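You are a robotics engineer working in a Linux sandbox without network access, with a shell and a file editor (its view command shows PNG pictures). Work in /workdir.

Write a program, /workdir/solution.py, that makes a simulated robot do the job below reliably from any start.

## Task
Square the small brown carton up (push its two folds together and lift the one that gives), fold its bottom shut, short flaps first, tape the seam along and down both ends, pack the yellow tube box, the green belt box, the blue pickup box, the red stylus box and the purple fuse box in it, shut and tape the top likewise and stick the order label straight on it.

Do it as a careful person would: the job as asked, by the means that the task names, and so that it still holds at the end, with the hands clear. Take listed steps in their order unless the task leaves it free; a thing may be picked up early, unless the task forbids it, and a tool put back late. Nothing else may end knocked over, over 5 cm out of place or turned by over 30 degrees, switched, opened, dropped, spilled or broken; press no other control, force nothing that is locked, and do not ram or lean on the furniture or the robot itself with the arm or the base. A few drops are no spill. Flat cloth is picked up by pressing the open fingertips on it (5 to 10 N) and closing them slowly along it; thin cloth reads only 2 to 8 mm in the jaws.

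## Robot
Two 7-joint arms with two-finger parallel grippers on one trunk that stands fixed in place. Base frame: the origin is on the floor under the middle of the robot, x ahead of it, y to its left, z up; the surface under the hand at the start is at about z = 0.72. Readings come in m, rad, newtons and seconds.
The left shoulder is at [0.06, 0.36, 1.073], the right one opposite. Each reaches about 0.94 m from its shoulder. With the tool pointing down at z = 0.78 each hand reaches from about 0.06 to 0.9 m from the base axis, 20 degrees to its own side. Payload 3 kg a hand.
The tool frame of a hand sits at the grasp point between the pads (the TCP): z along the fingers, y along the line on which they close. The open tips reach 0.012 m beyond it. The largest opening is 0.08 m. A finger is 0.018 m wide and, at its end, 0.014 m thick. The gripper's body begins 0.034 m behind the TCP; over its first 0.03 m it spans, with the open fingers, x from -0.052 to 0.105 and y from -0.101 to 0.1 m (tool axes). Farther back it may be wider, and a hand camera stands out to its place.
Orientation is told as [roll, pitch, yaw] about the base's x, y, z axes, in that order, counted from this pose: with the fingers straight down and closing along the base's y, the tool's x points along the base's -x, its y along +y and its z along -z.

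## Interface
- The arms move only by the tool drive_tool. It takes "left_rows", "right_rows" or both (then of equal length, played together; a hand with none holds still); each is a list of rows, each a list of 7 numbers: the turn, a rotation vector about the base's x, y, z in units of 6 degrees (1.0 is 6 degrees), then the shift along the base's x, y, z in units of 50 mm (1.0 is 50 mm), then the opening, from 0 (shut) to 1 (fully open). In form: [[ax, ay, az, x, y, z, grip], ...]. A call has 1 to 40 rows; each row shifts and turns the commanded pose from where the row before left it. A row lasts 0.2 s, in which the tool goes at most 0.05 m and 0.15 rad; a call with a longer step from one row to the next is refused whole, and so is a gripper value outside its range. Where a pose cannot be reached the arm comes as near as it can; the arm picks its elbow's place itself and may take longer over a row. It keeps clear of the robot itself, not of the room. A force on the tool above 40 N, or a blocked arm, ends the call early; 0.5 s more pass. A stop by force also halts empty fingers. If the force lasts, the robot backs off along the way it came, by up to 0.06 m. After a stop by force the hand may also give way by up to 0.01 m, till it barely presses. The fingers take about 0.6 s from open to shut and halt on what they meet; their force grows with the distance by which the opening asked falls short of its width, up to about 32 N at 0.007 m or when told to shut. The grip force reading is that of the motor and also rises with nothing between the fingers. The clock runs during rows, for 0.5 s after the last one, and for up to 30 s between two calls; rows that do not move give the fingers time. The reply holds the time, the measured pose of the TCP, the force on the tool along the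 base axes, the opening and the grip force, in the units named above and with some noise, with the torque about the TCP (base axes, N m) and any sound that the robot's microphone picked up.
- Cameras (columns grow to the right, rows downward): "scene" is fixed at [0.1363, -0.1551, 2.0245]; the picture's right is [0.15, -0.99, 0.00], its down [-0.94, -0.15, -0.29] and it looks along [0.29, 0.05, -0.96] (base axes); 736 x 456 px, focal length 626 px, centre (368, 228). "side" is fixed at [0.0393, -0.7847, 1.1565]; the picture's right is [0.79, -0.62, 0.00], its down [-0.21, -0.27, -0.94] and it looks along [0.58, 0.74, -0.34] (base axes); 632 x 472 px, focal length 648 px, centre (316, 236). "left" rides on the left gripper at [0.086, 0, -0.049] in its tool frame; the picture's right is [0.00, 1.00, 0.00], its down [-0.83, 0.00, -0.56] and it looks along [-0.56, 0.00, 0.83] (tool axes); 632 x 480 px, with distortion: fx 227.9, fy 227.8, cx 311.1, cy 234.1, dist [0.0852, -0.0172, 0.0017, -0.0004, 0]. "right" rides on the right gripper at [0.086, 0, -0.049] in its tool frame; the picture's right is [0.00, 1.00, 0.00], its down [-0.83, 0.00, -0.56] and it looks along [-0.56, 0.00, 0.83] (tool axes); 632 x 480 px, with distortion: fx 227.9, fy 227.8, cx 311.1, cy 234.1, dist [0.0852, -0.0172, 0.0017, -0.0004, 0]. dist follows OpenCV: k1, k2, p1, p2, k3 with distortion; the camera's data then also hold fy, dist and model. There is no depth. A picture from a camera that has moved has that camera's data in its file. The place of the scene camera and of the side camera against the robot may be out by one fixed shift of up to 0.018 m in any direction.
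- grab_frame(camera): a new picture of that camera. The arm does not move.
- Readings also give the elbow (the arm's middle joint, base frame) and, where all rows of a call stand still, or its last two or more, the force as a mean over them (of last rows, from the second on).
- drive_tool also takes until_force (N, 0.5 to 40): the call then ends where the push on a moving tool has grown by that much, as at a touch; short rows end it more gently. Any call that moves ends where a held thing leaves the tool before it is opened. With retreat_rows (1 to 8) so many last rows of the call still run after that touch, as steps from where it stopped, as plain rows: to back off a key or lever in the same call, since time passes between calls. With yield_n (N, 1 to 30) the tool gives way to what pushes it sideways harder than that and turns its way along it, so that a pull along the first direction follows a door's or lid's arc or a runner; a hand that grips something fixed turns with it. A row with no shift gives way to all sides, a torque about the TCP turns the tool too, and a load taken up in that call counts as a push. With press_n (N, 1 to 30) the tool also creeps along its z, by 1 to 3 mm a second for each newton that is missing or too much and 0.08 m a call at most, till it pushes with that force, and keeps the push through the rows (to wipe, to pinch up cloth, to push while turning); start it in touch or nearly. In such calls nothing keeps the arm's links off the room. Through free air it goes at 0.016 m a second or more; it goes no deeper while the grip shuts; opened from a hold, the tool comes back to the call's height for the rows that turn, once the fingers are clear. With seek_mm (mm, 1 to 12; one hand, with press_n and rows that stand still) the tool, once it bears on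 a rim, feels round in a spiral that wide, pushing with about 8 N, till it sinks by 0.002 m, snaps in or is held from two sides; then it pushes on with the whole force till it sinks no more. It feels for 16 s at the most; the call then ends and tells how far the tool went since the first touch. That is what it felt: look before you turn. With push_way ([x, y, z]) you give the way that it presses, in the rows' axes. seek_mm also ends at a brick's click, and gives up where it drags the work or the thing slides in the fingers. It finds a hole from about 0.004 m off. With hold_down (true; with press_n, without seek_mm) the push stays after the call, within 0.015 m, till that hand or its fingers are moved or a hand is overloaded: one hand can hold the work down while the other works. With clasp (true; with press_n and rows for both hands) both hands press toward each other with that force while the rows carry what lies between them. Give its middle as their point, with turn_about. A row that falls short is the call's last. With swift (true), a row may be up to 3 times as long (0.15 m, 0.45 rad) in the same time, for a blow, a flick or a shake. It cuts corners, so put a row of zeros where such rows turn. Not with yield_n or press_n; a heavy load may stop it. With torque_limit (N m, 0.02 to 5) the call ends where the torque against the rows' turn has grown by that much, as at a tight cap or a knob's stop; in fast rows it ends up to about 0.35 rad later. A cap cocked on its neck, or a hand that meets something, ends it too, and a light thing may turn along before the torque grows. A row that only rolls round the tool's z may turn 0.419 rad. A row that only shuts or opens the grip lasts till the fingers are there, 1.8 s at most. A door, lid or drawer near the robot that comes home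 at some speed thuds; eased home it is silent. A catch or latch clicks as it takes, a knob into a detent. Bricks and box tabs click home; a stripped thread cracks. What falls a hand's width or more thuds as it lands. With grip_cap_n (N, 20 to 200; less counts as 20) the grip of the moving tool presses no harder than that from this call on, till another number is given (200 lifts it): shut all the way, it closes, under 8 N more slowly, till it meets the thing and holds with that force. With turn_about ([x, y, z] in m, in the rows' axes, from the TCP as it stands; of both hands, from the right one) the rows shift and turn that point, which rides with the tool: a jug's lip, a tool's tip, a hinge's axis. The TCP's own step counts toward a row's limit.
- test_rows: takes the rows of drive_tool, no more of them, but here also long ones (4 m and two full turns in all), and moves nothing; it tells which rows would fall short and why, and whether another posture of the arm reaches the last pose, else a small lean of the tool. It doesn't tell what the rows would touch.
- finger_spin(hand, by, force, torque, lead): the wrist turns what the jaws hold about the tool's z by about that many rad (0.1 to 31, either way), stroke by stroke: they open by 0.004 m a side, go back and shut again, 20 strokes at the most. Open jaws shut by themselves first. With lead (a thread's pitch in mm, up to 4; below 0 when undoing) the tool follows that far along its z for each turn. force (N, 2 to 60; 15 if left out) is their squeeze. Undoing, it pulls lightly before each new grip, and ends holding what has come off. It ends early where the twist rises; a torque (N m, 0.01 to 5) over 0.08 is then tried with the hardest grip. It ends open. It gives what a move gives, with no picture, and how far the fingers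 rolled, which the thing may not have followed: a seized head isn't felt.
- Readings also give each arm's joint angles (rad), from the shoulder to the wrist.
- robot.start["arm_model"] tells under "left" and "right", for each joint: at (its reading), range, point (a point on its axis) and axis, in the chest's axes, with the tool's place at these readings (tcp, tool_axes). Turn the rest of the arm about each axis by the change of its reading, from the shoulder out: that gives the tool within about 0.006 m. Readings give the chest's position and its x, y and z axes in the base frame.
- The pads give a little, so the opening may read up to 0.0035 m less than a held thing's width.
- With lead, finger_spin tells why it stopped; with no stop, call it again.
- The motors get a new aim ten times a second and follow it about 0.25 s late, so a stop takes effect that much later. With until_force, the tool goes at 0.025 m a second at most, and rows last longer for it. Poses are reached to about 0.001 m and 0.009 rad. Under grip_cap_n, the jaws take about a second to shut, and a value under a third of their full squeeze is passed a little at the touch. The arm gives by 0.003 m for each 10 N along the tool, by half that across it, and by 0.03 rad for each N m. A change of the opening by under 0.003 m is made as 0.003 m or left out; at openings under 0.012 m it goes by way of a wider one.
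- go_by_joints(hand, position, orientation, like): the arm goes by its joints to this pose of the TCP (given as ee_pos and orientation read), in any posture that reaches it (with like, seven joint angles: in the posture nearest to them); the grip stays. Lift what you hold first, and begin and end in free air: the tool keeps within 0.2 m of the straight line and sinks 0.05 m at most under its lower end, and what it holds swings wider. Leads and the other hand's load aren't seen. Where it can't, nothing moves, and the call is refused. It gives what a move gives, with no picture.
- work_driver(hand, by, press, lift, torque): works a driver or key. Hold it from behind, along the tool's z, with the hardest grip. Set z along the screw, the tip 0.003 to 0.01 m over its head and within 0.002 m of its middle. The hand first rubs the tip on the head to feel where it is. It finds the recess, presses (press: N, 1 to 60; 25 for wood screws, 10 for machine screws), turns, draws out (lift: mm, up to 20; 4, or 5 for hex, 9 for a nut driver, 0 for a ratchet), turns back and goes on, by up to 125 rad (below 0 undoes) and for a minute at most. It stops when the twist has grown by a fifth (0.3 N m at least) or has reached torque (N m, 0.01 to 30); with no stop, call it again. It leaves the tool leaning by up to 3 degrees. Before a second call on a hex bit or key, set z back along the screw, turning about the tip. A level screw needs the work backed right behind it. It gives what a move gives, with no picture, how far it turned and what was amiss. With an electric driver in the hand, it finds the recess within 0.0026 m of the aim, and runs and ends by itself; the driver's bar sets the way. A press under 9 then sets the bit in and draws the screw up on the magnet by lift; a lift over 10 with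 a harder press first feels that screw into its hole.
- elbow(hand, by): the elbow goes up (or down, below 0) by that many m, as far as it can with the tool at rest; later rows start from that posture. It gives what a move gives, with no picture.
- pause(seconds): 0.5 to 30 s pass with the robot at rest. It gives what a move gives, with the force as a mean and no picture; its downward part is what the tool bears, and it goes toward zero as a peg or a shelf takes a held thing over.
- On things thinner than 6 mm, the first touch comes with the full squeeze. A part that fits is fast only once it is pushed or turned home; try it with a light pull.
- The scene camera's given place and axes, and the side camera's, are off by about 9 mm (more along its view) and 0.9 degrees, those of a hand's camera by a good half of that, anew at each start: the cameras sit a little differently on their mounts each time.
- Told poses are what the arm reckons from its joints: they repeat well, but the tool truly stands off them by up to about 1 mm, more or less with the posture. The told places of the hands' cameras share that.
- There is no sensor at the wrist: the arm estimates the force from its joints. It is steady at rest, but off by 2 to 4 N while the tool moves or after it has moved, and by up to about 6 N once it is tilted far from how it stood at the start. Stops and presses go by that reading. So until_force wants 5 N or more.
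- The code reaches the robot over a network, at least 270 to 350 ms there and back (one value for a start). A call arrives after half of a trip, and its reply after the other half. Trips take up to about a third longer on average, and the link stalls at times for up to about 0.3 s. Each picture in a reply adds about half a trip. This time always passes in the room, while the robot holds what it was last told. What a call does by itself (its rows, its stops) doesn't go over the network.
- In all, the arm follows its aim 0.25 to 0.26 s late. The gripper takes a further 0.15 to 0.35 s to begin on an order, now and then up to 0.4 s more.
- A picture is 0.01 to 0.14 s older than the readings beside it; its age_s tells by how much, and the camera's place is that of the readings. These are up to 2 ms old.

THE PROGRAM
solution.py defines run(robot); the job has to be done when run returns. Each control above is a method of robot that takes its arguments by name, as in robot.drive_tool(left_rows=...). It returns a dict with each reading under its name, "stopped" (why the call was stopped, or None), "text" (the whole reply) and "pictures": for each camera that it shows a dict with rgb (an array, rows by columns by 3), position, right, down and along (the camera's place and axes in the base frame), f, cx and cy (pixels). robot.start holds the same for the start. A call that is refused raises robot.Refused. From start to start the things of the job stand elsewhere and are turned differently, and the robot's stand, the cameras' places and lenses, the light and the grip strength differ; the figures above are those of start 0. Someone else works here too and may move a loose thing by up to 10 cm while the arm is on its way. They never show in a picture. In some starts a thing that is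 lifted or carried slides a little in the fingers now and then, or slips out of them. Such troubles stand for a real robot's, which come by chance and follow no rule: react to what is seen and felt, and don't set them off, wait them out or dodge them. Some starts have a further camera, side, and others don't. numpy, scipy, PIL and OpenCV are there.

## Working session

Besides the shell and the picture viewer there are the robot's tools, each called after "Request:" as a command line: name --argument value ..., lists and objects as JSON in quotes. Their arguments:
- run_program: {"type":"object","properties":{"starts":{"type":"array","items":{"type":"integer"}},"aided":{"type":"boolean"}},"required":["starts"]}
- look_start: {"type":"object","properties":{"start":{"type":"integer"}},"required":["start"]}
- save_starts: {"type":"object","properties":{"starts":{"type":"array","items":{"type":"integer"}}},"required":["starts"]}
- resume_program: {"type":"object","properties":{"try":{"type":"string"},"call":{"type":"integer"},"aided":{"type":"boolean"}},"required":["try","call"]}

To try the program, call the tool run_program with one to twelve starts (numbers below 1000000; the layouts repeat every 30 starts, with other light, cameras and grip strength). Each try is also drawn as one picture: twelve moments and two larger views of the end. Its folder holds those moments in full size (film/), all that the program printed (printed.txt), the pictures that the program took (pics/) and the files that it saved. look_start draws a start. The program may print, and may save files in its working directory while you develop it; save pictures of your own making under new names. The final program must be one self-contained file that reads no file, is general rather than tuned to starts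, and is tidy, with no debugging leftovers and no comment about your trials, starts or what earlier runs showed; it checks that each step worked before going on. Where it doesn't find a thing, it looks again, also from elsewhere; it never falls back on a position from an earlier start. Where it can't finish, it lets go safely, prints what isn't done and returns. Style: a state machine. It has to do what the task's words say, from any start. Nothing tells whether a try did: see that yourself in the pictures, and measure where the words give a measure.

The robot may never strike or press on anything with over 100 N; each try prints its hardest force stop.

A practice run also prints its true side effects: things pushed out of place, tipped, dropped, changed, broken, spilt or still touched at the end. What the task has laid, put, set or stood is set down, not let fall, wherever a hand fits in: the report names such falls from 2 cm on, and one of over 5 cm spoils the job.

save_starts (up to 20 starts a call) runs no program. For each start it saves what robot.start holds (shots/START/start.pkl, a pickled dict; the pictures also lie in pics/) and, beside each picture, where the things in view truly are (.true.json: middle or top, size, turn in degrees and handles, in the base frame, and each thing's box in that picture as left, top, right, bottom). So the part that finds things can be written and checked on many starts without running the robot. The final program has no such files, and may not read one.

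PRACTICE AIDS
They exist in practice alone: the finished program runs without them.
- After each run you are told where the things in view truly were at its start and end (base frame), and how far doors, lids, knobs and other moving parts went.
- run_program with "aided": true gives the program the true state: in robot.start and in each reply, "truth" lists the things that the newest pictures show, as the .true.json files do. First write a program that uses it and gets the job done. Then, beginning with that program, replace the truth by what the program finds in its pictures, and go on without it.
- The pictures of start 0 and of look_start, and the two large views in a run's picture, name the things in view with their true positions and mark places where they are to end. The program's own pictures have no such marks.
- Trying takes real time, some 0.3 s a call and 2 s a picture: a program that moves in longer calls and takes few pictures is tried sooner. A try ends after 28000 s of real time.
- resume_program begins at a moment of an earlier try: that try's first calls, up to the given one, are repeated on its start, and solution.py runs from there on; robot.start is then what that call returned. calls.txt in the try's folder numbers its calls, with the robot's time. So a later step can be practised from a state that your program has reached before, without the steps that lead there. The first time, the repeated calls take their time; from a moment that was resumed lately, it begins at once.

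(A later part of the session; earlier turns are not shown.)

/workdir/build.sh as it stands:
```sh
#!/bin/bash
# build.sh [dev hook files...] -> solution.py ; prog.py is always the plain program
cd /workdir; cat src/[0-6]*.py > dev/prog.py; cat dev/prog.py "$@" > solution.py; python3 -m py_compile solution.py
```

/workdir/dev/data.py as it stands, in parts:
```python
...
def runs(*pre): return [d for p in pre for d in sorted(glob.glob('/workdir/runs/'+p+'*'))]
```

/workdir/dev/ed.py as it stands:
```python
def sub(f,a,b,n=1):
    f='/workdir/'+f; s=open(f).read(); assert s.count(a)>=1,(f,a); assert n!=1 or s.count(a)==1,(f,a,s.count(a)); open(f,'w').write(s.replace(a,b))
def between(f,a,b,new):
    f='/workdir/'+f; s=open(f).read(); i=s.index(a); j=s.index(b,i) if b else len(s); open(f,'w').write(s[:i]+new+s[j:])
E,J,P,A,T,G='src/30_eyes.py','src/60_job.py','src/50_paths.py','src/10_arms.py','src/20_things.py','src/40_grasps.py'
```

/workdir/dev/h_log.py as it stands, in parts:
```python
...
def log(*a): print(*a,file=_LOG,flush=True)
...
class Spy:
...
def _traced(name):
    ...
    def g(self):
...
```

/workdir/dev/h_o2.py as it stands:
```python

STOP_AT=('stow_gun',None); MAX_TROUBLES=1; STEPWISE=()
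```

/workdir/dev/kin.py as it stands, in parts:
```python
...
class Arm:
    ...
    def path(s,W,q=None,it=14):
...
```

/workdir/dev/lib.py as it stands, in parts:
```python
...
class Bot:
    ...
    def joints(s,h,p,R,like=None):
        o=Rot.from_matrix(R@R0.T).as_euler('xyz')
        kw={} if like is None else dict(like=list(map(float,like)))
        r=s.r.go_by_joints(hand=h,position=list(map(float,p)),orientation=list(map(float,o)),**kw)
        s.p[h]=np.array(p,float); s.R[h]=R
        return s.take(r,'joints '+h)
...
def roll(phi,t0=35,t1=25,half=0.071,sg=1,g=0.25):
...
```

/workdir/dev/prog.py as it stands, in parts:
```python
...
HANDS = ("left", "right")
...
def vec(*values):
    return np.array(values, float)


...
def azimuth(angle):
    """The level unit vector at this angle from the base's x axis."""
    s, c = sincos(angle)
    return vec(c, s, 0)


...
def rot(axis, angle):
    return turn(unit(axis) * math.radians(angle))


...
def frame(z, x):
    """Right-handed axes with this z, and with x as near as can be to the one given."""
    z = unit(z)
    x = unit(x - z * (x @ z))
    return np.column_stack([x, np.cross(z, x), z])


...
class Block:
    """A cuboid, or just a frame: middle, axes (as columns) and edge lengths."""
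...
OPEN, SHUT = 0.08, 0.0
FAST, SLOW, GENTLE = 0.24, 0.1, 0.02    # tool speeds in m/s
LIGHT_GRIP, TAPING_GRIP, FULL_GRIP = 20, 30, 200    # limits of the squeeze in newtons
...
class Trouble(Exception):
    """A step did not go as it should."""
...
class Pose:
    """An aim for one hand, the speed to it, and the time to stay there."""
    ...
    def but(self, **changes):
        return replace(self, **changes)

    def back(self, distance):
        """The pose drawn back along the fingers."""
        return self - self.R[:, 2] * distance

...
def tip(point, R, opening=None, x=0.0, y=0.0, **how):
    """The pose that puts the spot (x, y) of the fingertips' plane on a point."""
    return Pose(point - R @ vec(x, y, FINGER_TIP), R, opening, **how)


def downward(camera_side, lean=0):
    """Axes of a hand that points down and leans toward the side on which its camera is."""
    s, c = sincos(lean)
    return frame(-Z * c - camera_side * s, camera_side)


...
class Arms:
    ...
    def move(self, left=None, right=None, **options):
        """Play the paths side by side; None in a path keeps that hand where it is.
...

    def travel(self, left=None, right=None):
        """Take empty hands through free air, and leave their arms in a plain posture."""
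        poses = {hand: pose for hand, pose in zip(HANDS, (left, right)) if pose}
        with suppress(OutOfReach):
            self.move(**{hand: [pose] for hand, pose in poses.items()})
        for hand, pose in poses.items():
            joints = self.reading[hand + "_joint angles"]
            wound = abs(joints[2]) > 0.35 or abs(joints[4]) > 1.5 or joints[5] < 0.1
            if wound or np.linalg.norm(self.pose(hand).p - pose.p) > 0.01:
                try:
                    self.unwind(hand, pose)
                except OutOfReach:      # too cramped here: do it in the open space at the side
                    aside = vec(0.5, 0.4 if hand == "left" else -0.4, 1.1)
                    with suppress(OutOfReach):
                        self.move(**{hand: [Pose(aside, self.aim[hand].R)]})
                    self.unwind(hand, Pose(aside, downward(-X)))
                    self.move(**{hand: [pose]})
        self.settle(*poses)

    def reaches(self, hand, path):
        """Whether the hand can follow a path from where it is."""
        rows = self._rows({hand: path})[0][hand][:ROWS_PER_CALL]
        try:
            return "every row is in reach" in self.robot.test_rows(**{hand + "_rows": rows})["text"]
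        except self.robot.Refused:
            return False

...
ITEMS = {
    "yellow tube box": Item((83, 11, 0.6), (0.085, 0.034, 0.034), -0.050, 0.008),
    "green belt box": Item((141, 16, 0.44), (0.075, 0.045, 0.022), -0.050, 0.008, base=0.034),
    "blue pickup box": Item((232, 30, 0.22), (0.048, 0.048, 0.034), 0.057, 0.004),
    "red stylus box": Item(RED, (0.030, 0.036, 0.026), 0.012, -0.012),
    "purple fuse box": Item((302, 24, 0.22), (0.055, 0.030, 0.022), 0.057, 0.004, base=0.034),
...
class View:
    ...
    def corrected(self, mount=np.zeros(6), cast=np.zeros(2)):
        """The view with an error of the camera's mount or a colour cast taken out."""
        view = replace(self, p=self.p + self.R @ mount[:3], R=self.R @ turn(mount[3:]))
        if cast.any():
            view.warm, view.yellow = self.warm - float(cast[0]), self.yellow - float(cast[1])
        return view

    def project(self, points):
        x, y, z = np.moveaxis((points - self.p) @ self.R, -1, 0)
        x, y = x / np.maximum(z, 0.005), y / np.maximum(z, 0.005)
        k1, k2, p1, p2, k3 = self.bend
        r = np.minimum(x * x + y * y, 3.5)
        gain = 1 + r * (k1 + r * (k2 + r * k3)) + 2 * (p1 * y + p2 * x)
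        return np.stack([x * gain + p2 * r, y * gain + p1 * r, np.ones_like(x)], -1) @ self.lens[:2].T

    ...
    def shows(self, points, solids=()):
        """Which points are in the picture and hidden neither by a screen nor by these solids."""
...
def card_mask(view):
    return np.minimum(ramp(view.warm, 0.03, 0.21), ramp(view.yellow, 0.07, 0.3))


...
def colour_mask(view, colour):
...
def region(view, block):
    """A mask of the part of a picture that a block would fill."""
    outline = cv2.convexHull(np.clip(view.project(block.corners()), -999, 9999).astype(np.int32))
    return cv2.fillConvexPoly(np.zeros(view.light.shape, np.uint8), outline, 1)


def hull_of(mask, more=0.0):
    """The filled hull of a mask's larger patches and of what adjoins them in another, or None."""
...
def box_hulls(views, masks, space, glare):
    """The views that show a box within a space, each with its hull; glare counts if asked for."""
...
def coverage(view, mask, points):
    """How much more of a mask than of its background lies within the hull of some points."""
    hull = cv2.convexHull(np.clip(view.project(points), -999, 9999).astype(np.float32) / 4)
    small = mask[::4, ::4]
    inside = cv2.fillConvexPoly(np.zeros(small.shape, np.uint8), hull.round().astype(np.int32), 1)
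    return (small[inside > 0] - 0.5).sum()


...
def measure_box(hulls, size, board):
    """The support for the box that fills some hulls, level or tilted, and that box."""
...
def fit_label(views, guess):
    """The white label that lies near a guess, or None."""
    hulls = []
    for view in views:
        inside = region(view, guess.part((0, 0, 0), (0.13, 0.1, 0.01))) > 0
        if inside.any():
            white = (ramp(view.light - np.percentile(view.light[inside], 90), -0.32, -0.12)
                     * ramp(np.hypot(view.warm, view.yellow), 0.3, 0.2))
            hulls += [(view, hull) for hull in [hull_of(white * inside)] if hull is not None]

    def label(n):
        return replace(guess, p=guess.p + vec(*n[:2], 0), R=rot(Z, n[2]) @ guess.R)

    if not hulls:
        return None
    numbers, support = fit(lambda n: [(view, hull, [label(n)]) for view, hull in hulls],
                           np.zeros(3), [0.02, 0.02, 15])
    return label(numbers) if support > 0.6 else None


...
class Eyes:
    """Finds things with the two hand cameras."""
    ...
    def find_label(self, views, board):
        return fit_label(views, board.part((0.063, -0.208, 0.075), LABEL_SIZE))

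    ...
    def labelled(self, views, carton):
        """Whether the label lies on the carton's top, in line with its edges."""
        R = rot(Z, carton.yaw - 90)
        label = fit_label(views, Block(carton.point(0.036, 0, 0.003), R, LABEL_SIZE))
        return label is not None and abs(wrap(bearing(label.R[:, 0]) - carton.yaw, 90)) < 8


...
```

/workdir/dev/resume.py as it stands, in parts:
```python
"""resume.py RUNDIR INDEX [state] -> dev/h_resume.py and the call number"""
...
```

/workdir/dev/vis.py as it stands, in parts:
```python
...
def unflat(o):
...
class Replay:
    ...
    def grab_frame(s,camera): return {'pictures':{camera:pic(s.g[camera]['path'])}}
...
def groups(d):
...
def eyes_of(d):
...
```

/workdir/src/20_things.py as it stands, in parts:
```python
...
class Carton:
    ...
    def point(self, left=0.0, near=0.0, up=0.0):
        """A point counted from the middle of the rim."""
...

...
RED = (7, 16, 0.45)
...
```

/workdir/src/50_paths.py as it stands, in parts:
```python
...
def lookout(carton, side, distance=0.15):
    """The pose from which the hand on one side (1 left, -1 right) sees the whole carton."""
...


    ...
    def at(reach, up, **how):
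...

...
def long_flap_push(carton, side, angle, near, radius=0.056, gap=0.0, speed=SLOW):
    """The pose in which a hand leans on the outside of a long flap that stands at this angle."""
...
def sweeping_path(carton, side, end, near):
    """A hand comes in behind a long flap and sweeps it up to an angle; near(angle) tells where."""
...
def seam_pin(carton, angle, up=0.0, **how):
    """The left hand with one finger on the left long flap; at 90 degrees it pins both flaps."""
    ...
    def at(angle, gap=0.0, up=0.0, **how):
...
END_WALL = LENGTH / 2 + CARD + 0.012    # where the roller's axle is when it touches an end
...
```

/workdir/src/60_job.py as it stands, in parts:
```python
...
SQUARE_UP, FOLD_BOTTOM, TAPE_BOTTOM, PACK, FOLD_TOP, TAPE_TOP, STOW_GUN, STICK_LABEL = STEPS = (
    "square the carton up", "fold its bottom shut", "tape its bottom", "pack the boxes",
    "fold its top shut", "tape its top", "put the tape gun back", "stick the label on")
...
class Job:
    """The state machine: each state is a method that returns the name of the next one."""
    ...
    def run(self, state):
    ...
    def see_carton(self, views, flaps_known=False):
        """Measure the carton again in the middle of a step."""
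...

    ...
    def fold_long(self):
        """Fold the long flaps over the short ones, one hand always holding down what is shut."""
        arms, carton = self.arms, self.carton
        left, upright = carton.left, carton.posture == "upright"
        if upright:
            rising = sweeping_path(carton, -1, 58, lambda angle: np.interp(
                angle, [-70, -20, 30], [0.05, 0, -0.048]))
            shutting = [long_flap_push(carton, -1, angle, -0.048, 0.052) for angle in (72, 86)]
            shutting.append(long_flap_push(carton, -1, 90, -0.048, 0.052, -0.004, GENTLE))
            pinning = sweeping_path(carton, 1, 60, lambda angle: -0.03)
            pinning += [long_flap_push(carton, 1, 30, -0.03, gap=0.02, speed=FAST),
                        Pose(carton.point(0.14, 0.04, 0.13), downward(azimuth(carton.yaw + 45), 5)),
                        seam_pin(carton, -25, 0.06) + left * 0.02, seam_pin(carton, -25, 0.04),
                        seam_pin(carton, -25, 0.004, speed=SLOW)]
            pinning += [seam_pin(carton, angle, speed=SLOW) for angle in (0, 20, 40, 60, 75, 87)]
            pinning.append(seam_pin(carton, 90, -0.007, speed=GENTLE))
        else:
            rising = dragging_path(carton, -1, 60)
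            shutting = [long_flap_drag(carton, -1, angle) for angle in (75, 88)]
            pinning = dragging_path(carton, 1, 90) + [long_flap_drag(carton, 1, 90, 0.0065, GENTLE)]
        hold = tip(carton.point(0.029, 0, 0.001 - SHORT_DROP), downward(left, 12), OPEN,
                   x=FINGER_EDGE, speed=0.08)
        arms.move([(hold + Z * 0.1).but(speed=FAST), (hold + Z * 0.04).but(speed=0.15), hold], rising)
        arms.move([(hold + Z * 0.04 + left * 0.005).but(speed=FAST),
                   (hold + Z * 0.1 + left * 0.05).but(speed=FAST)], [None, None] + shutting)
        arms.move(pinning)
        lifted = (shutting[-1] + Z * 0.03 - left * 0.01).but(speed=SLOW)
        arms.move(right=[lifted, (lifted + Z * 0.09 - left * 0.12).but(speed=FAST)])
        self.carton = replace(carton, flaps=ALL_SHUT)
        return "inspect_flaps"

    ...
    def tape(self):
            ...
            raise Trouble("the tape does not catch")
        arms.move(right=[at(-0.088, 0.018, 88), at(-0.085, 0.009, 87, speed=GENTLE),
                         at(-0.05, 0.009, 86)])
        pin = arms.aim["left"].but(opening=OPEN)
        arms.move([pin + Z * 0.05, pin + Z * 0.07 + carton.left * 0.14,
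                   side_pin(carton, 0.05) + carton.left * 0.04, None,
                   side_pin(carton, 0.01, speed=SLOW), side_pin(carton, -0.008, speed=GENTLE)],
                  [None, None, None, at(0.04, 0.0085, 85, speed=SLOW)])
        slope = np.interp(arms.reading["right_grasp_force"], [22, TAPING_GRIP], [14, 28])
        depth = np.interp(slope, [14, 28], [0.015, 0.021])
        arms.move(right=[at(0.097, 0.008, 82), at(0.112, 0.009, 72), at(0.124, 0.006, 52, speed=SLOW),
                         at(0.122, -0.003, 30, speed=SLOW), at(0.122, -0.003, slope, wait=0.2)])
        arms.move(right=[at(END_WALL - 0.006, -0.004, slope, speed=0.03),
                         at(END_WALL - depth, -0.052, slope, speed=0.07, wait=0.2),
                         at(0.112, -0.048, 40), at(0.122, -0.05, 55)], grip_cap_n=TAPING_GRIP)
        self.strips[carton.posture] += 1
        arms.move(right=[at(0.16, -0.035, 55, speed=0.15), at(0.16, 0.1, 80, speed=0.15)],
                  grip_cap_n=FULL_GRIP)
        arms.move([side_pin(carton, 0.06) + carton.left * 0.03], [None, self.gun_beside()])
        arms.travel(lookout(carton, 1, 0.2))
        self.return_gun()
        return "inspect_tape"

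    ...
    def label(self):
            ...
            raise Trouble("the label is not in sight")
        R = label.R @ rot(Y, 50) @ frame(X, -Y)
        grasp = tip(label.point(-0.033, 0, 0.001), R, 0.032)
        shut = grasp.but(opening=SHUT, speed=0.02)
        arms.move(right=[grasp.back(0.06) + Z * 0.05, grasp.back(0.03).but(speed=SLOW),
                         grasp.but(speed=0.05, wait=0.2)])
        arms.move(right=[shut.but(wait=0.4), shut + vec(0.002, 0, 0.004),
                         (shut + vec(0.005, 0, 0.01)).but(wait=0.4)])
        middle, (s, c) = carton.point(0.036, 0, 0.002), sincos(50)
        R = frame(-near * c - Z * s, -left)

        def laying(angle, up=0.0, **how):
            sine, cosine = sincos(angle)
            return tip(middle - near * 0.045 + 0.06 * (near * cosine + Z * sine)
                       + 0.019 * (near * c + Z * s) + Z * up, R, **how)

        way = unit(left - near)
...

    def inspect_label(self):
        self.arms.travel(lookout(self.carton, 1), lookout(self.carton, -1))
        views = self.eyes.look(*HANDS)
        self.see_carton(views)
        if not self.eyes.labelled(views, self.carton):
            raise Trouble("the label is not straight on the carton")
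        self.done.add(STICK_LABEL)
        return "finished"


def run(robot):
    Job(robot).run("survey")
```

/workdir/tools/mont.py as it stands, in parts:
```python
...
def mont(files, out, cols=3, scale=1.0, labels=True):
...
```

```bash
cd /workdir; grep -E '^(21[2-6]|23[3-5]) ' runs/076_start85/joints.txt | cut -c1-170; grep -E '^(18[3-7]|19[2-6]) ' runs/076_start63/joints.txt | cut -c1-170; sed -n 455,464p runs/076_start85/log.txt | cut -c1-170; sed -n '/^25[4-9] \|^26[0-2] /p' runs/076_start85/joints.txt | cut -c1-170 | head -5; grep -A6 '\] label' runs/076_start63/log.txt | cut -c1-120; grep -A8 '\] label' runs/076_start{61,72,78,66,1005,88}/log.txt | grep -o 'r\[[^]]*\]F\[[^]]*\]w0.0[0-9]* ' | grep -v 'w0.0[3-8]'
```

```text
214 fold_long [0.42, 0.3, 0.32, 2.54, -0.37, 0.12, 0.12] [0.56, 0.36, -0.02, 2.21, 0.99, 0.92, -2.4] [0.2, 0.27, 1.35] [0.22, -0.26, 1.34]
215 fold_long [0.2, -0.16, 0.65, 2.71, 0.33, 0.37, -0.42] [0.59, 0.43, -0.03, 2.19, 1.05, 0.9, -2.46] [0.06, 0.31, 1.39] [0.23, -0.25, 1.33]
216 fold_long [0.26, 0.1, 0.7, 2.33, 2.86, -0.57, -2.27] [0.59, 0.43, -0.03, 2.19, 1.05, 0.9, -2.45] [0.14, 0.28, 1.38] [0.23, -0.25, 1.33]
233 tape [-0.8, -1.07, 1.87, 2.27, 1.18, 0.93, 0.9] [2.02, -1.45, -1.69, 1.87, 0.1, 1.44, -1.72] [-0.08, 0.1, 1.2] [0.27, -0.61, 1.1]
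234 tape [-0.8, -1.07, 1.87, 2.27, 1.18, 0.93, 0.9] [2.61, -1.49, -1.71, 1.66, 0.16, 1.06, -1.62] [-0.08, 0.1, 1.2] [0.37, -0.45, 1.09]
183 fold_long [0.42, 0.29, 0.32, 2.56, -0.34, 0.12, 0.07] [0.54, 0.37, 0.01, 2.19, 0.99, 0.92, -2.38] [0.2, 0.27, 1.35] [0.22, -0.26, 1.34]
184 fold_long [0.22, -0.17, 0.62, 2.72, 0.34, 0.37, -0.45] [0.54, 0.44, 0.03, 2.17, 1.03, 0.88, -2.43] [0.06, 0.31, 1.4] [0.24, -0.25, 1.32]
185 fold_long [-0.75, -0.61, 1.83, 2.45, 0.71, 0.68, 1.12] [0.53, 0.44, 0.03, 2.17, 1.03, 0.88, -2.43] [-0.03, 0.17, 1.32] [0.24, -0.25, 1.32]
186 fold_long [-0.98, -0.71, 2.06, 2.33, 0.81, 0.64, 1.07] [0.53, 0.45, 0.03, 2.17, 1.03, 0.88, -2.43] [-0.01, 0.12, 1.29] [0.24, -0.25, 1.32]
187 fold_long [-0.98, -0.71, 2.06, 2.33, 0.81, 0.64, 1.07] [0.39, -0.02, -0.13, 2.23, 0.42, 1.12, -2.13] [-0.01, 0.12, 1.29] [0.13, -0.34, 1.39]
192 tape [-0.98, -0.71, 2.06, 2.33, 0.81, 0.64, 1.07] [2.05, -1.46, -1.68, 1.85, 0.09, 1.43, -1.7] [-0.01, 0.12, 1.29] [0.28, -0.6, 1.1]
193 tape [-0.98, -0.71, 2.06, 2.33, 0.81, 0.64, 1.07] [2.64, -1.5, -1.7, 1.63, 0.14, 1.06, -1.61] [-0.01, 0.12, 1.29] [0.38, -0.44, 1.08]
195 tape [-0.98, -0.71, 2.06, 2.33, 0.81, 0.64, 1.07] [2.57, -1.45, -1.76, 1.76, 0.21, 1.03, -1.69] [-0.01, 0.12, 1.29] [0.37, -0.46, 1.1]
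196 tape [-0.98, -0.71, 2.06, 2.33, 0.81, 0.64, 1.07] [2.31, -1.46, -1.72, 2.11, 0.16, 0.91, -1.87] [-0.01, 0.12, 1.29] [0.33, -0.54, 1.09]
  #277 t734 drive r[0.4396,-0.3078,0.9693]F[0,0,0]w0.0799  C[0.441,-0.06,0.775]y-145t90 btf90 bw93 ftf90 ltf90 rtf90 rw87
  #277 ~ re[-0.2,-0.3,-0.7][-0.1,-0.0,0.3]
  see find_label [1.0] 0s [523.2, -309.2, 805.0]
  #279 t740 drive r[0.4826,-0.3093,0.8154]F[0,-1,0]w0.0323  C[0.441,-0.06,0.775]y-145t90 btf90 bw93 ftf90 ltf90 rtf90
  #279 ~ re[0.1,0.0,0.2][0.3,0.0,0.2]
  #280 t743 drive r[0.4881,-0.3095,0.8284]F[2,-1,10]w0.0003  C[0.441,-0.06,0.775]y-145t90 btf90 bw93 ftf90 ltf90 rtf90
  #280 ~ re[0.6,-0.2,3.2][0.3,-0.5,0.2]
  #281 t744 drive l[0.3111,0.1158,1.0202]F[0,1,2]w0.0799 r[0.4881,-0.3087,0.8286]F[1,0,2]w0.0003 stopped in row 2 (right hand): the force on the tool passed its limit at 
  TROUBLE stopped in row 2 (right hand): the force on the tool passed its limit at 40 N (the readings are from after the stop); the commanded pose is now the measured one
  #282 t748 drive l[0.3111,0.1155,1.0202]F[0,1,2]w0.0799 r[0.4554,-0.31,1.0593]F[0,-1,0]w0.0102  C[0.441,-0.06,0.775]y-145t90 bbf90 btf90 bw93 ftf90 ltf90 lw87 rtf90 rw87
254 tape [-0.8, -1.08, 1.86, 2.26, 1.18, 0.93, 0.9] [2.28, -0.82, -2.13, 1.84, 0.68, 1.64, -2.16] [-0.08, 0.1, 1.2] [0.28, -0.51, 1.26]
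255 tape [-0.8, -1.08, 1.86, 2.26, 1.18, 0.93, 0.9] [2.78, -1.06, -2.05, 1.63, 0.71, 1.2, -1.92] [-0.09, 0.1, 1.2] [0.36, -0.4, 1.19]
257 tape [-0.8, -1.08, 1.86, 2.26, 1.18, 0.93, 0.89] [2.65, -1.16, -1.95, 1.77, 0.59, 1.11, -1.92] [-0.08, 0.1, 1.2] [0.36, -0.44, 1.17]
258 tape [-0.8, -1.08, 1.86, 2.26, 1.18, 0.93, 0.89] [2.4, -1.09, -1.85, 2.11, 0.62, 1.03, -2.19] [-0.08, 0.1, 1.2] [0.33, -0.5, 1.2]
259 tape [-0.7, -1.05, 1.84, 2.67, 2.33, 0.86, -1.61] [2.13, -1.02, -1.75, 2.42, 0.65, 0.99, -2.28] [-0.11, 0.11, 1.21] [0.28, -0.55, 1.23]
[30] label t=592 upright 0.408 -0.010 y125.2 s-1 [85 85 92 93]
  #215 t595 drive r[0.4379,-0.2568,0.9697]F[0,1,1]w0.08  C[0.449,-0.065,0.775]y-145t90 btf90 bw93 ftf90 ltf90 lw87 rw87
  #215 ~ re[-0.2,1.0,-0.3][-0.2,0.1,0.5]
  see find_label [1.0] 0s [523.0, -259.8, 805.0]
  #217 t602 drive r[0.4815,-0.2594,0.8155]F[1,1,2]w0.0321  C[0.449,-0.065,0.775]y-145t90 btf90 fbf90 ftf90 rtf90 rw87
  #217 ~ re[-0.8,0.4,0.3][0.6,-0.4,0.1]
  #218 t605 drive r[0.4841,-0.2587,0.8305]F[-9,-1,19]w0.0004  C[0.449,-0.065,0.775]y-145t90 btf90 fbf90 ftf90 rtf90 rw87
r[0.6868,-0.209,0.8297]F[-2,-1,7]w0.0004 
r[0.5948,0.0567,0.9011]F[1,0,2]w0.0004 
r[0.6263,-0.2179,0.8294]F[-2,-3,11]w0.0003 
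r[0.5254,0.0454,0.9019]F[-1,0,3]w0.0003 
r[0.5381,-0.408,0.8281]F[4,1,9]w0.0004 
r[0.4335,-0.0884,0.9008]F[4,0,1]w0.0004 
r[0.6864,-0.4107,0.8317]F[-5,-4,8]w0.0002 
r[0.5923,-0.0879,0.9016]F[-2,-2,-2]w0.0002 
r[0.5864,-0.2065,0.8283]F[0,-1,5]w0.0004 
r[0.4802,0.0504,0.9011]F[0,0,1]w0.0004 
r[0.688,-0.3579,0.829]F[-1,0,8]w0.0003 
r[0.6019,-0.0364,0.9002]F[0,2,1]w0.0003 
```

```bash
cd /workdir; python3 - <<'E'
import glob,cv2,sys
sys.path.insert(0,'/workdir')
from tools.mont import mont
ims=[cv2.imread(sorted(glob.glob('/workdir/runs/%s*/pics/*right.png'%r))[0])[0:260,190:400] for r in ('077','078','080')]
mont(ims,'/workdir/v/a.png',3,1.8)
E
cat > dev/h_l2.py <<'E'

def _label(self):
    arms, carton = self.arms, self.carton
    arms.travel(right=Pose(self.board.point(-0.02, -0.208, 0.24), downward(-Y), OPEN))
    label = self.eyes.find_label(self.eyes.look("right"), self.board)
    R = label.R @ rot(Y, 50) @ frame(X, -Y)
    grasp = tip(label.point(-0.033, 0, 0.001), R, 0.032)
    shut = grasp.but(opening=SHUT, speed=0.02)
    arms.move(right=[grasp.back(0.06) + Z * 0.05, grasp.back(0.03).but(speed=SLOW), grasp.but(speed=0.05, wait=0.2)])
    arms.move(right=[shut.but(wait=0.4)]); self.eyes.look('right')
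    for x,z,look in PEEL:
        arms.move(right=[(shut+vec(x,0,z)/1000).but(wait=0.2)]); log('   at',x,z,{k:_TRUTH['order label'].get(k) for k in ('centre','tilt')})
        if look: self.eyes.look('right'); arms.robot.grab_frame(camera='side')
    raise SystemExit
Job.label=_label; _traced('label')
PEEL=[(2,4,0),(5,10,1),(5.5,13,0),(6,16,1),(7,19,0),(7.5,22,0),(8,26,1),(9,30,0),(10,35,0),(5,43,1),(0,50,0),(-5,58,0),(-10,66,0),(-20,80,1)]
E
python3 dev/resume.py 076_start85 37; ./build.sh dev/h_log.py dev/h_cmp.py dev/h_o2.py dev/h_l2.py dev/h_resume.py; ls runs/076_start85/pics | head -8 | tr '\n' ' '
```

```text
/workdir/runs/076_start85 label n 276 t 730.6
275 730.6 s drive_tool
276 730.9 s grab_frame
000_left.json 000_left.png 000_right.json 000_right.png 000_scene.json 000_scene.png 000_side.json 000_side.png 
```

View /workdir/v/a.png

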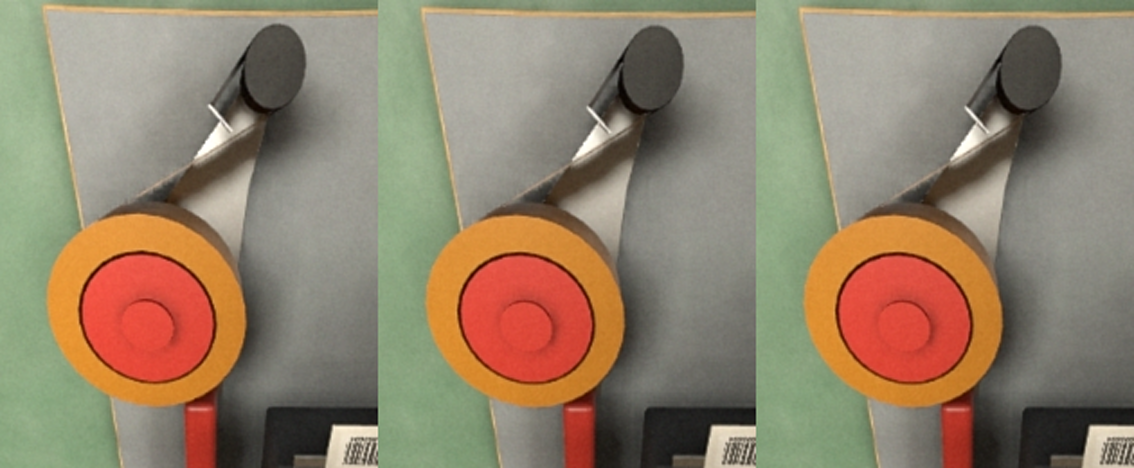

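Request:
resume_program --try "076_start85" --call 275 --aided true

```text
start 85: the program ran to its end; ended at 767 s after 29 calls; force stops 0; side effects: sc label is still touched; picture: runs/081_start85/film.png
truly, at the start (base frame, m): small brown carton middle [0.435, 0.018, 0.732], turned -90.0 degrees; yellow tube box middle [0.585, 0.205, 0.747], turned -90.0 degrees; small brown carton inside top [0.398, 0.017, 0.801], turned -90.0 degrees; green belt box middle [0.505, 0.205, 0.741], turned -90.0 degrees; blue pickup box middle [0.42, 0.25, 0.747], turned -90.0 degrees; red stylus box middle [0.42, 0.17, 0.743], turned -90.0 degrees; purple fuse box middle [0.34, 0.205, 0.741], turned -90.0 degrees; order label middle [0.523, -0.308, 0.805], turned -90.0 degrees; carton leaflet middle [0.733, -0.1, 0.853], turned -90.0 degrees; small brown carton back top flap middle [0.513, -0.117, 0.74], turned to 0.0 degrees (shut 90.0, open 0.0); small brown carton right top flap middle [0.509, -0.15, 0.734], turned to -0.0 degrees (shut 90.0, open 0.0); label feeder middle [0.561, -0.308, 0.767], turned -90.0 degrees; small brown carton back wall middle [0.435, -0.117, 0.74], turned to 178.0 degrees (shut 90.0, open 0.0); packing job board middle [0.46, -0.1, 0.725], turned -90.0 degrees; small brown carton right wall middle [0.435, -0.15, 0.734], turned to 2.0 degrees (shut 90.0, open 0.0); small brown carton front top flap middle [0.513, 0.018, 0.732], turned to 0.0 degrees (shut 90.0, open 0.0)
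truly, at the end (base frame, m): small brown carton middle [0.441, -0.06, 0.775], turned -145.0 degrees; yellow tube box middle [0.434, 0.03, 0.754], turned 36.0 degrees; small brown carton inside top [0.401, -0.004, 0.738], turned -145.0 degrees; green belt box middle [0.432, 0.033, 0.782], turned 37.0 degrees; blue pickup box middle [0.349, -0.037, 0.754], turned -145.0 degrees; red stylus box middle [0.399, -0.02, 0.749], turned -55.0 degrees; purple fuse box middle [0.349, -0.033, 0.782], turned -145.0 degrees; order label middle [0.488, -0.308, 0.859], turned -90.0 degrees; label feeder middle [0.561, -0.308, 0.767], turned -90.0 degrees; red tape gun middle [0.462, -0.435, 0.759], turned 179.0 degrees; small brown carton back top flap middle [0.376, 0.021, 0.818], turned to 90.3 degrees (shut 90.0, open 0.0); small brown carton back wall middle [0.356, 0.049, 0.775], turned to 92.7 degrees (shut 90.0, open 0.0); small brown carton right top flap middle [0.343, -0.043, 0.814], turned to 89.9 degrees (shut 90.0, open 0.0); small brown carton left top flap middle [0.455, 0.033, 0.814], turned to 89.9 degrees (shut 90.0, open 0.0); packing job board middle [0.46, -0.1, 0.725], turned -90.0 degrees; small brown carton front top flap middle [0.421, -0.032, 0.818], turned to 90.3 degrees (shut 90.0, open 0.0)
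truly, parts that move: small brown carton back top flap turns from 90 (shut) to 0 (open) degrees: 0 at the start, -100.9 to 90.3 on the way, 90.3 at the end; small brown carton right top flap turns from 90 (shut) to 0 (open) degrees: -0 at the start, -0 to 95.6 on the way, 89.9 at the end; small brown carton back wall turns from 90 (shut) to 0 (open) degrees: 178 at the start, 55.5 to 178 on the way, 92.7 at the end; small brown carton right wall turns from 90 (shut) to 0 (open) degrees: 2 at the start, 2 to 124.5 on the way, 87.3 at the end; small brown carton front top flap turns from 90 (shut) to 0 (open) degrees: 0 at the start, -100.9 to 90.4 on the way, 90.3 at the end; small brown carton left wall turns from 90 (shut) to 0 (open) degrees: 2 at the start, 2 to 124.5 on the way, 87.3 at the end; small brown carton left top flap turns from 90 (shut) to 0 (open) degrees: 0 at the start, 0 to 95.3 on the way, 89.9 at the end; small brown carton left bottom flap turns from 90 (shut) to 0 (open) degrees: 0 at the start, 0 to 90 on the way, 89.7 at the end
```

```bash
cd /workdir; grep -A70 'find_label' runs/081*/log.txt | sed 's/C\[.*//' | tr '\n' ' ' | sed 's/  *#[0-9]* t[0-9]* drive/\n/g; s/#[0-9]* ~//g' | cut -c1-190; ls runs/081*/pics | grep png | tr '\n' ' '
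```

```text
  see find_label [1.0] 0s [523.2, -309.6, 805.0]
 r[0.4825,-0.3095,0.8154]F[-1,-1,0]w0.0323      re[0.0,0.1,0.2][-0.2,-0.1,-0.3] G0
 r[0.4826,-0.3092,0.8218]F[2,-3,21]w0.0037      re[0.1,0.4,6.6][-0.3,-1.3,-0.3] G43
 r[0.4855,-0.3094,0.8262]F[4,-2,23]w0.0014      re[1.0,0.2,7.0][-0.3,-1.4,-0.2] G43    at 2 4 {'centre': [0.527, -0.308, 0.815], 'tilt': 0}
 r[0.488,-0.3095,0.8286]F[2,-1,11]w0.0003      re[0.5,0.1,3.4][-0.3,-0.6,-0.2] G41    at 5 10 {'centre': [0.528, -0.308, 0.817], 'tilt': 0}
 r[0.4871,-0.3093,0.8285]F[-1,-1,0]w0.0003      re[-0.9,0.3,0.3][-0.2,-0.1,-0.3] G41    at 5.5 13 {'centre': [0.527, -0.308, 0.817], 'tilt': 0}
 r[0.4881,-0.3096,0.8315]F[3,-1,-8]w0.0003      re[-0.4,-0.0,0.3][-0.2,0.0,-0.3] G41    at 6 16 {'centre': [0.528, -0.308, 0.818], 'tilt': 5}
 r[0.4893,-0.3095,0.8347]F[1,-2,1]w0.0003      re[-0.2,0.1,0.5][-0.2,-0.1,-0.3] G41    at 7 19 {'centre': [0.529, -0.308, 0.82], 'tilt': 12}
 r[0.4893,-0.3094,0.8372]F[0,-2,1]w0.0003      re[-0.7,0.2,0.0][-0.2,-0.1,-0.3] G40    at 7.5 22 {'centre': [0.528, -0.308, 0.821], 'tilt': 17}
 r[0.4898,-0.3096,0.8413]F[0,0,1]w0.0003      re[-0.7,-0.0,0.1][-0.2,-0.1,-0.4] G41    at 8 26 {'centre': [0.528, -0.308, 0.823], 'tilt': 21}
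 r[0.4914,-0.3099,0.8453]F[0,-1,0]w0.0003      re[-0.1,-0.3,0.1][-0.2,-0.1,-0.4] G41    at 9 30 {'centre': [0.529, -0.309, 0.825], 'tilt': 25}
 r[0.4922,-0.3096,0.8506]F[0,-2,2]w0.0003      re[-0.3,-0.0,0.4][-0.2,-0.1,-0.4] G41    at 10 35 {'centre': [0.529, -0.308, 0.828], 'tilt': 29}
 r[0.4875,-0.3095,0.8585]F[0,0,0]w0.0003      re[0.0,0.1,0.3][-0.2,-0.1,-0.4] G41    at 5 43 {'centre': [0.523, -0.308, 0.832], 'tilt': 36}
 r[0.4816,-0.3096,0.8651]F[1,-1,1]w0.0003      re[-0.9,-0.0,-0.1][-0.2,-0.1,-0.2] G41    at 0 50 {'centre': [0.515, -0.308, 0.835], 'tilt': 42}
 r[0.4769,-0.3094,0.8734]F[-1,-2,0]w0.0003      re[-0.6,0.2,0.2][-0.2,-0.1,-0.3] G41    at -5 58 {'centre': [0.506, -0.308, 0.839], 'tilt': 59}
 r[0.4719,-0.3093,0.8816]F[0,-1,0]w0.0003      re[-0.6,0.3,0.4][-0.2,-0.1,-0.3] G42    at -10 66 {'centre': [0.499, -0.308, 0.845], 'tilt': 55}
 r[0.4617,-0.309,0.8952]F[0,-1,0]w0.0003      re[-0.8,0.6,0.0][-0.2,-0.1,-0.3] G40    at -20 80 {'centre': [0.488, -0.308, 0.859], 'tilt': 55} END t=766 grip 42.8 
322_right.png 326_right.png 329_right.png 330_side.png 333_right.png 334_side.png 338_right.png 339_side.png 343_right.png 344_side.png 349_right.png 350_side.png 
```

```bash
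cd /workdir; cat > /tmp/e4.py <<'E'
exec(open('dev/ed.py').read())
# label: slow peel, second look
between(J,'''        shut = grasp.but(opening=SHUT, speed=0.02)''','''        middle, (s, c) = carton.point(0.036''','''        shut = grasp.but(opening=SHUT, speed=0.01)
        arms.move(right=[grasp.back(0.06) + Z * 0.05, grasp.back(0.03).but(speed=SLOW),
                         grasp.but(speed=0.05, wait=0.2)])
        arms.move(right=[(shut + vec(x, 0, z)).but(wait=0.4) for x, z in (   # glue lets go slowly
            (0, 0), (0.005, 0.01), (0.0055, 0.013), (0.006, 0.016), (0.007, 0.019), (0.008, 0.026))])
''')
between(J,'''    def inspect_label(self):''','''def run(robot)''','''    def inspect_label(self):
        for distance, up in ((0.15, 0.0), (0.13, 0.05), (0.2, 0.0)):
            self.arms.travel(*(lookout(self.carton, side, distance) + Z * up for side in (1, -1)))
            views = self.eyes.look(*HANDS)
            self.see_carton(views)
            if self.eyes.labelled(views, self.carton):
                self.done.add(STICK_LABEL)
                return "finished"
        raise Trouble("the label is not straight on the carton")


''')
sub(E,'return label(numbers) if support > 0.6 else None','return label(numbers) if support > 0.5 else None')
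# travel: optional elbow tidying
sub(A,'''    def travel(self, left=None, right=None):
        """Take empty hands through free air, and leave their arms in a plain posture."""''','''    def travel(self, left=None, right=None, elbow_swing=0.35):
        """Take empty hands through free air, and leave their arms in a plain posture."""''')
sub(A,'abs(joints[2]) > 0.35 or','abs(joints[2]) > elbow_swing or')
sub(J,'''            pinning = sweeping_path(carton, 1, 60, lambda angle: -0.03)
            pinning += [long_flap_push(carton, 1, 30, -0.03, gap=0.02, speed=FAST),
                        Pose(carton.point(0.14, 0.04, 0.13), downward(azimuth(carton.yaw + 45), 5)),
                        seam_pin(carton, -25, 0.06) + left * 0.02, seam_pin(carton, -25, 0.04),
                        seam_pin(carton, -25, 0.004, speed=SLOW)]
''','''            pinning = [seam_pin(carton, -25, 0.06) + left * 0.02, seam_pin(carton, -25, 0.04),
                       seam_pin(carton, -25, 0.004, speed=SLOW)]
''')
sub(J,'''        arms.move(pinning)
''','''        if upright:     # the left flap lies too far out for the pin to get behind it
            arms.move(sweeping_path(carton, 1, 60, lambda angle: -0.03)
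                      + [long_flap_push(carton, 1, 30, -0.03, gap=0.02, speed=FAST)])
            arms.travel(Pose(carton.point(0.14, 0.04, 0.14), downward(azimuth(carton.yaw + 45), 5)),
                        elbow_swing=math.pi)
        arms.move(pinning)
''')
between(J,'''        slope = np.interp(arms.reading''','''        self.strips[carton.posture] += 1''','''        arms.move(right=[at(0.097, 0.008, 82), at(0.112, 0.009, 72), at(0.124, 0.006, 52, speed=SLOW),
                         at(0.122, -0.003, 30, speed=SLOW, wait=0.2)])
        grip = arms.reading["right_grasp_force"]
        speed = np.interp(grip, [24, TAPING_GRIP], [0.14, 0.07])
        for slope in (*range(round(np.interp(grip, [22, TAPING_GRIP], [18, 30])), 29, 3), 30):
            stroke = [at(0.122, -0.003, slope), at(END_WALL - 0.006, -0.004, slope, speed=0.03),
                      at(END_WALL - 0.012 - slope * 0.0004, -0.052, slope, speed=speed, wait=0.2)]
            if slope == 30 or arms.reaches("right", stroke):
                break
        arms.move(right=stroke + [at(0.112, -0.048, 40), at(0.122, -0.05, 55)],
                  grip_cap_n=TAPING_GRIP)
''')
E
python3 /tmp/e4.py; ./build.sh; python3 dev/mock.py 2 2>/dev/null | tail -2 | cut -c1-100
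cat > dev/v_red.py <<'E'
from vis import *
ims=[]
for d in runs('076'):
    e,b=eyes_of(d); L=open(d+'/log.txt').read().split('\n')
    bad=[]; n=0
    import re
    for l in L:
        m=re.match(r'  #(\d+)',l)
        if m: n=int(m[1])
        if 'see find_box' in l and 'red' in l and ('None' in l or 'h0.026' not in l or "'tilt0'" not in l): bad.append((n+1,l))
    for n,l in bad:
        G=[g for g in groups(d) if g[0]['n']==n and g[0]['state']!='survey']
        if not G: continue
        print(d[-7:],n,l[15:190]); v=look(e,G[0]); t=G[0][0]['truth']['red stylus box']; px=v[0].project(np.array([t['centre']]))[0].astype(int)
        im=cv2.imread(G[0][0]['path']); m=colour_mask(v[0],RED); y0,x0=max(0,px[1]-55),max(0,px[0]-55)
        ims.append(np.vstack([im[y0:y0+110,x0:x0+110],np.dstack([(m[y0:y0+110,x0:x0+110]*255).astype(np.uint8)]*3)]))
mont(ims,'/workdir/v/a.png',8,1.6)
E
cd dev; OMP_NUM_THREADS=1 python3 v_red.py
```

```text
520.1999999999999 163 {'survey': 1, 'clear': 1, 'assess': 8, 'square': 1, 'stand': 1, 'fold_short': 
1 8 ["In 'tape': the held thing left the tool", 'The carton is packed, taped and labelled.']
art1005 192 [] 0s ('red stylus box', None, [0.516, 0.272, 0.743])
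art1005 196 [0.75, 0.75, 0.75, 0.75, 0.91] 0s ('red st', [51.8, 27.2, 74.5], 'yaw97', 'tilt0', 'h0.030', [2.3, 0.2, 2.0], -90.0, 0)
start60 51 [0.61, 0.61, 0.73, 0.73, 0.73, 0.73] 1s ('red st', [45.2, 25.2, 74.3], 'yaw90', 'tilt25', 'h0.036', [-1.5, 1.9, 7.5], 0.0, 90)
start60 54 [0.74, 0.74, 0.82, 0.82, 0.84, 0.84, 0.43, 0.43] 1s ('red st', [45.4, 25.2, 73.6], 'yaw100', 'tilt14', 'h0.026', [-0.3, 2.5, 1.4], 0.0, 90)
start61 153 [0.29, 0.29, 0.27, 0.27, 0.28, 0.28, 0.61, 0.61] 1s ('red st', [61.7, 27.2, 75.3], 'yaw-1', 'tilt25', 'h0.036', [-3.1, 2.0, 10.4], -90.0, 0)
start61 157 [0.72, 0.72, 0.63, 0.63, 0.85, 0.85] 1s ('red st', [62.0, 27.0, 74.5], 'yaw-0', 'tilt0', 'h0.030', [0.1, 0.3, 2.0], -90.0, 0)
start61 173 [0.56, 0.56, 0.42, 0.42, 0.74, 0.74, 0.46, 0.36] 2s ('red st', [67.9, 31.0, 74.8], 'yaw1', 'tilt18', 'h0.030', [0.4, 0.1, 5.2], -90.0, 0)
start72 155 [0.58, 0.58, 0.75, 0.75, 0.7, 0.71] 1s ('red st', [68.8, 45.3, 74.4], 'yaw91', 'tilt26', 'h0.036', [1.9, 2.4, 10.7], 179.0, 0)
start72 163 [0.58, 0.58, 0.72, 0.72, 0.69, 0.69] 1s ('red st', [68.4, 45.4, 74.3], 'yaw90', 'tilt25', 'h0.036', [-1.9, 2.6, 10.5], 179.0, 0)
start78 226 [0.74, 0.62, 0.75, 0.42, 0.9] 0s ('red st', [72.0, 8.2, 73.8], 'yaw146', 'tilt17', 'h0.030', [0.5, 0.8, 4.9], -126.0, 0)
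start85 142 [0.54, 0.54, 0.75, 0.75, 0.71, 0.71, 0.26, 0.26] 1s ('red st', [47.7, 20.9, 75.4], 'yaw180', 'tilt28', 'h0.036', [-2.2, -1.7, 10.6], -90.0, 0)
start85 150 [0.58, 0.58, 0.72, 0.73, 0.73, 0.73, 0.44, 0.42] 1s ('red st', [47.9, 21.1, 74.8], 'yaw-180', 'tilt21', 'h0.030', [-0.2, -0.1, 5.5], -90.0, 0)
start88 228 [0.6, 0.61, 0.74, 0.75, 0.69, 0.69] 1s ('red st', [73.9, 31.3, 74.3], 'yaw-180', 'tilt25', 'h0.036', [-2.3, 2.0, 10.3], -90.0, 0)
start88 236 [0.6, 0.6, 0.45, 0.45, 0.73, 0.73] 1s ('red st', [74.1, 31.1, 73.8], 'yaw-179', 'tilt18', 'h0.030', [0.0, -0.4, 5.2], -90.0, 0)
```

View /workdir/v/a.png

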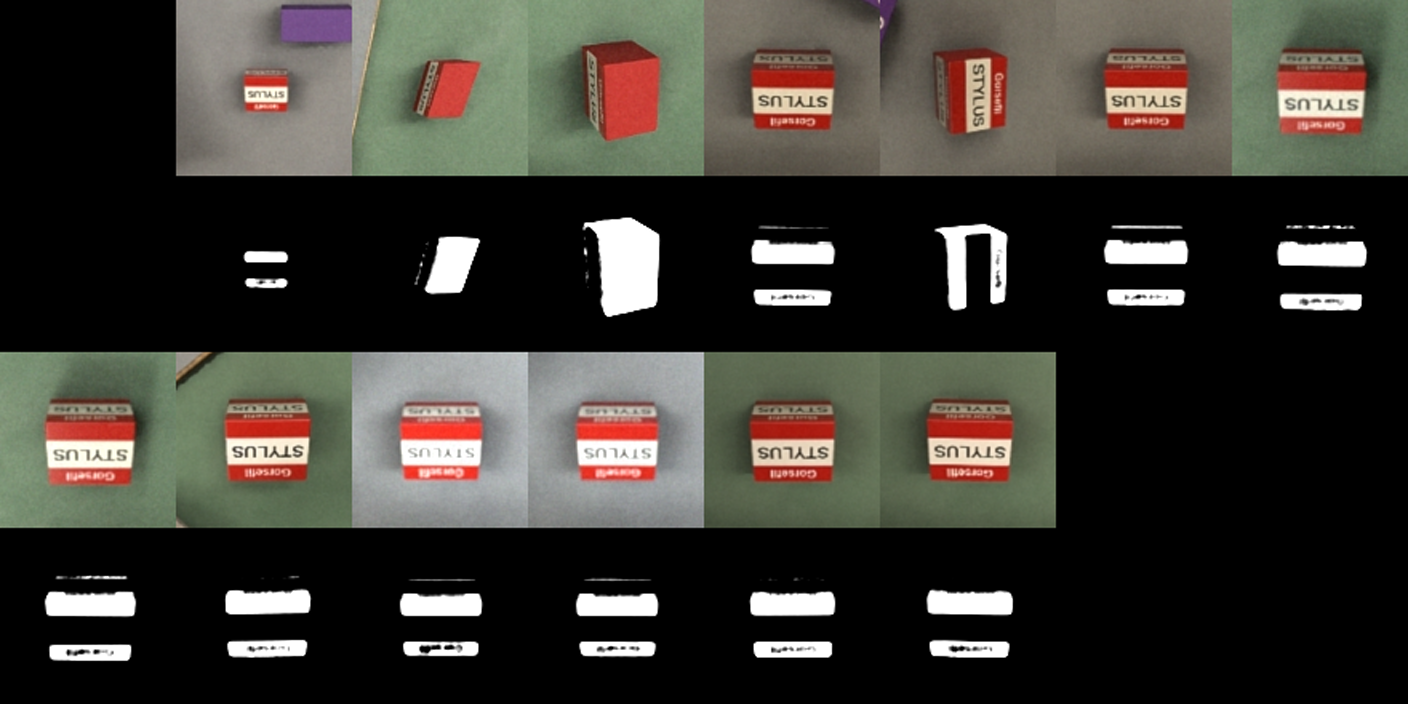

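```bash
cd /workdir; sed -n '/def corrected/,/def project/p' src/25_fit.py; cp dev/prog.py /tmp/prog_old.py; cat > /tmp/e5.py <<'E'
exec(open('dev/ed.py').read())
between(E,'def box_hulls(','def coverage(','''def box_hulls(views, colour, space):
    """Three readings of a box's outline within a space, each a list of views with their hulls.

    The first goes by its plain colour, the second adds faint traces of that, the third glare.
    """
    readings = [], [], []
    for view in views:
        if view.shows(space.p[None])[0]:
            inside = region(view, space)
            light, *ground = (np.median(c[inside > 0]) for c in (view.light, view.warm, view.yellow))
            plain = colour_mask(view, colour) * inside
            faint = colour_mask(view.corrected(cast=ground), (colour[0], colour[1] + 10, 0.2)) * inside
            glare = inside * (view.light > light + 0.3) * (1 - card_mask(view))
            hulls = hull_of(plain), hull_of(np.maximum(plain, faint)), hull_of(plain, glare)
            for reading, hull in zip(readings, hulls):
                reading += [(view, hull)] * (hulls[0] is not None and hull is not None)
    return readings


''')
between(E,'''        for place, face, glare in''','''        if box is None or expected''','''        for place in places:
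            readings = box_hulls(views, item.colour, Block(place, np.eye(3), vec(side, side, 0.05)))
            for face, (k, hulls) in itertools.product(range(3), enumerate(readings)):
                doubt = 0.12 * (face > 0) + 0.025 * k       # boxes mostly lie on their usual face
                if hulls and best + doubt < 0.92:
                    support, found = measure_box(hulls, np.roll(item.size, face), board)
                    if support - doubt > best:
                        best, box = support - doubt, found
''')
E
python3 /tmp/e5.py; ./build.sh; cat > dev/v_box2.py <<'E'
from vis import *
import multiprocessing as mp
OLD={}; exec(open('/tmp/prog_old.py').read(),OLD)
def job(d):
    e,b=eyes_of(d); out=[]; GG=groups(d)
    sets=[(sum((look(e,g) for g in GG[:3]),[]),GG[2][0],list(ITEMS))]
    for G in GG:
        g=G[0]
        if g['state'] in('pack','clear') and len(G)==1 and g['cam']=='left':
            a=unflat(g['aim'])['left']; T=g['truth']
            names=[n for n in ITEMS if n in T and n not in g['packed'] and np.linalg.norm((a.p-T[n]['centre'])[:2])<0.06 and a.p[2]-T[n]['centre'][2]<0.13 and T[n]['seen']>=g['n']-2 and np.hypot(*(vec(*T[n]['centre'][:2])-[unflat(g['carton']).x,unflat(g['carton']).y]))>0.11]
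            if names: sets.append((look(e,G),g,[min(names,key=lambda n:np.linalg.norm((a.p-T[n]['centre'])[:2]))]))
    for v,g,names in sets:
        for n in names:
            t=g['truth'].get(n)
            if not t: continue
            r=[]
            for f in (OLD['Eyes'].find_box,Eyes.find_box):
                x=f(e,v,n,b); r.append(None if x is None else (np.round((x.p-t['centre'])*1000,0).astype(int).tolist(),round(math.degrees(math.acos(min(1,x.R[2,2])))),round(x.size[2]*1000)))
            out.append((d[-6:],g['n'],n[:6],t['tilt'],r))
    return out
R=sum(mp.Pool(4).map(job,runs(*sys.argv[1:])),[])
err=lambda r: 99 if r is None else max(map(abs,r[0]))
for o in R:
    if max(err(o[4][0]),err(o[4][1]))>3: print(*o)
print(len(R),[sum(err(o[4][k])>3 for o in R) for k in (0,1)],[np.mean([min(5,err(o[4][k])) for o in R]) for k in (0,1)])
E
cd dev; time OMP_NUM_THREADS=1 python3 v_box2.py 076
```

```text
    def corrected(self, mount=np.zeros(6), cast=np.zeros(2)):
        """The view with an error of the camera's mount or a colour cast taken out."""
        view = replace(self, p=self.p + self.R @ mount[:3], R=self.R @ turn(mount[3:]))
        if cast.any():
            view.warm, view.yellow = self.warm - float(cast[0]), self.yellow - float(cast[1])
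        return view

    def project(self, points):multiprocessing.pool.RemoteTraceback: 
"""
Traceback (most recent call last):
  File "/workdir/dev/v_box2.py", line 19, in job
    x=f(e,v,n,b); r.append(None if x is None else (np.round((x.p-t['centre'])*1000,0).astype(int).tolist(),round(math.degrees(math.acos(min(1,x.R[2,2])))),round(x.size[2]*1000)))
  File "<string>", line 959, in find_box
  File "<string>", line 701, in box_hulls
  File "<string>", line 488, in corrected
AttributeError: 'list' object has no attribute 'any'
"""

The above exception was the direct cause of the following exception:

Traceback (most recent call last):
  File "/workdir/dev/v_box2.py", line 22, in <module>
    R=sum(mp.Pool(4).map(job,runs(*sys.argv[1:])),[])
          ~~~~~~~~~~~~~~^^^^^^^^^^^^^^^^^^^^^^^^^
AttributeError: 'list' object has no attribute 'any'

real	0m27.221s
user	0m51.658s
sys	0m1.066s
```

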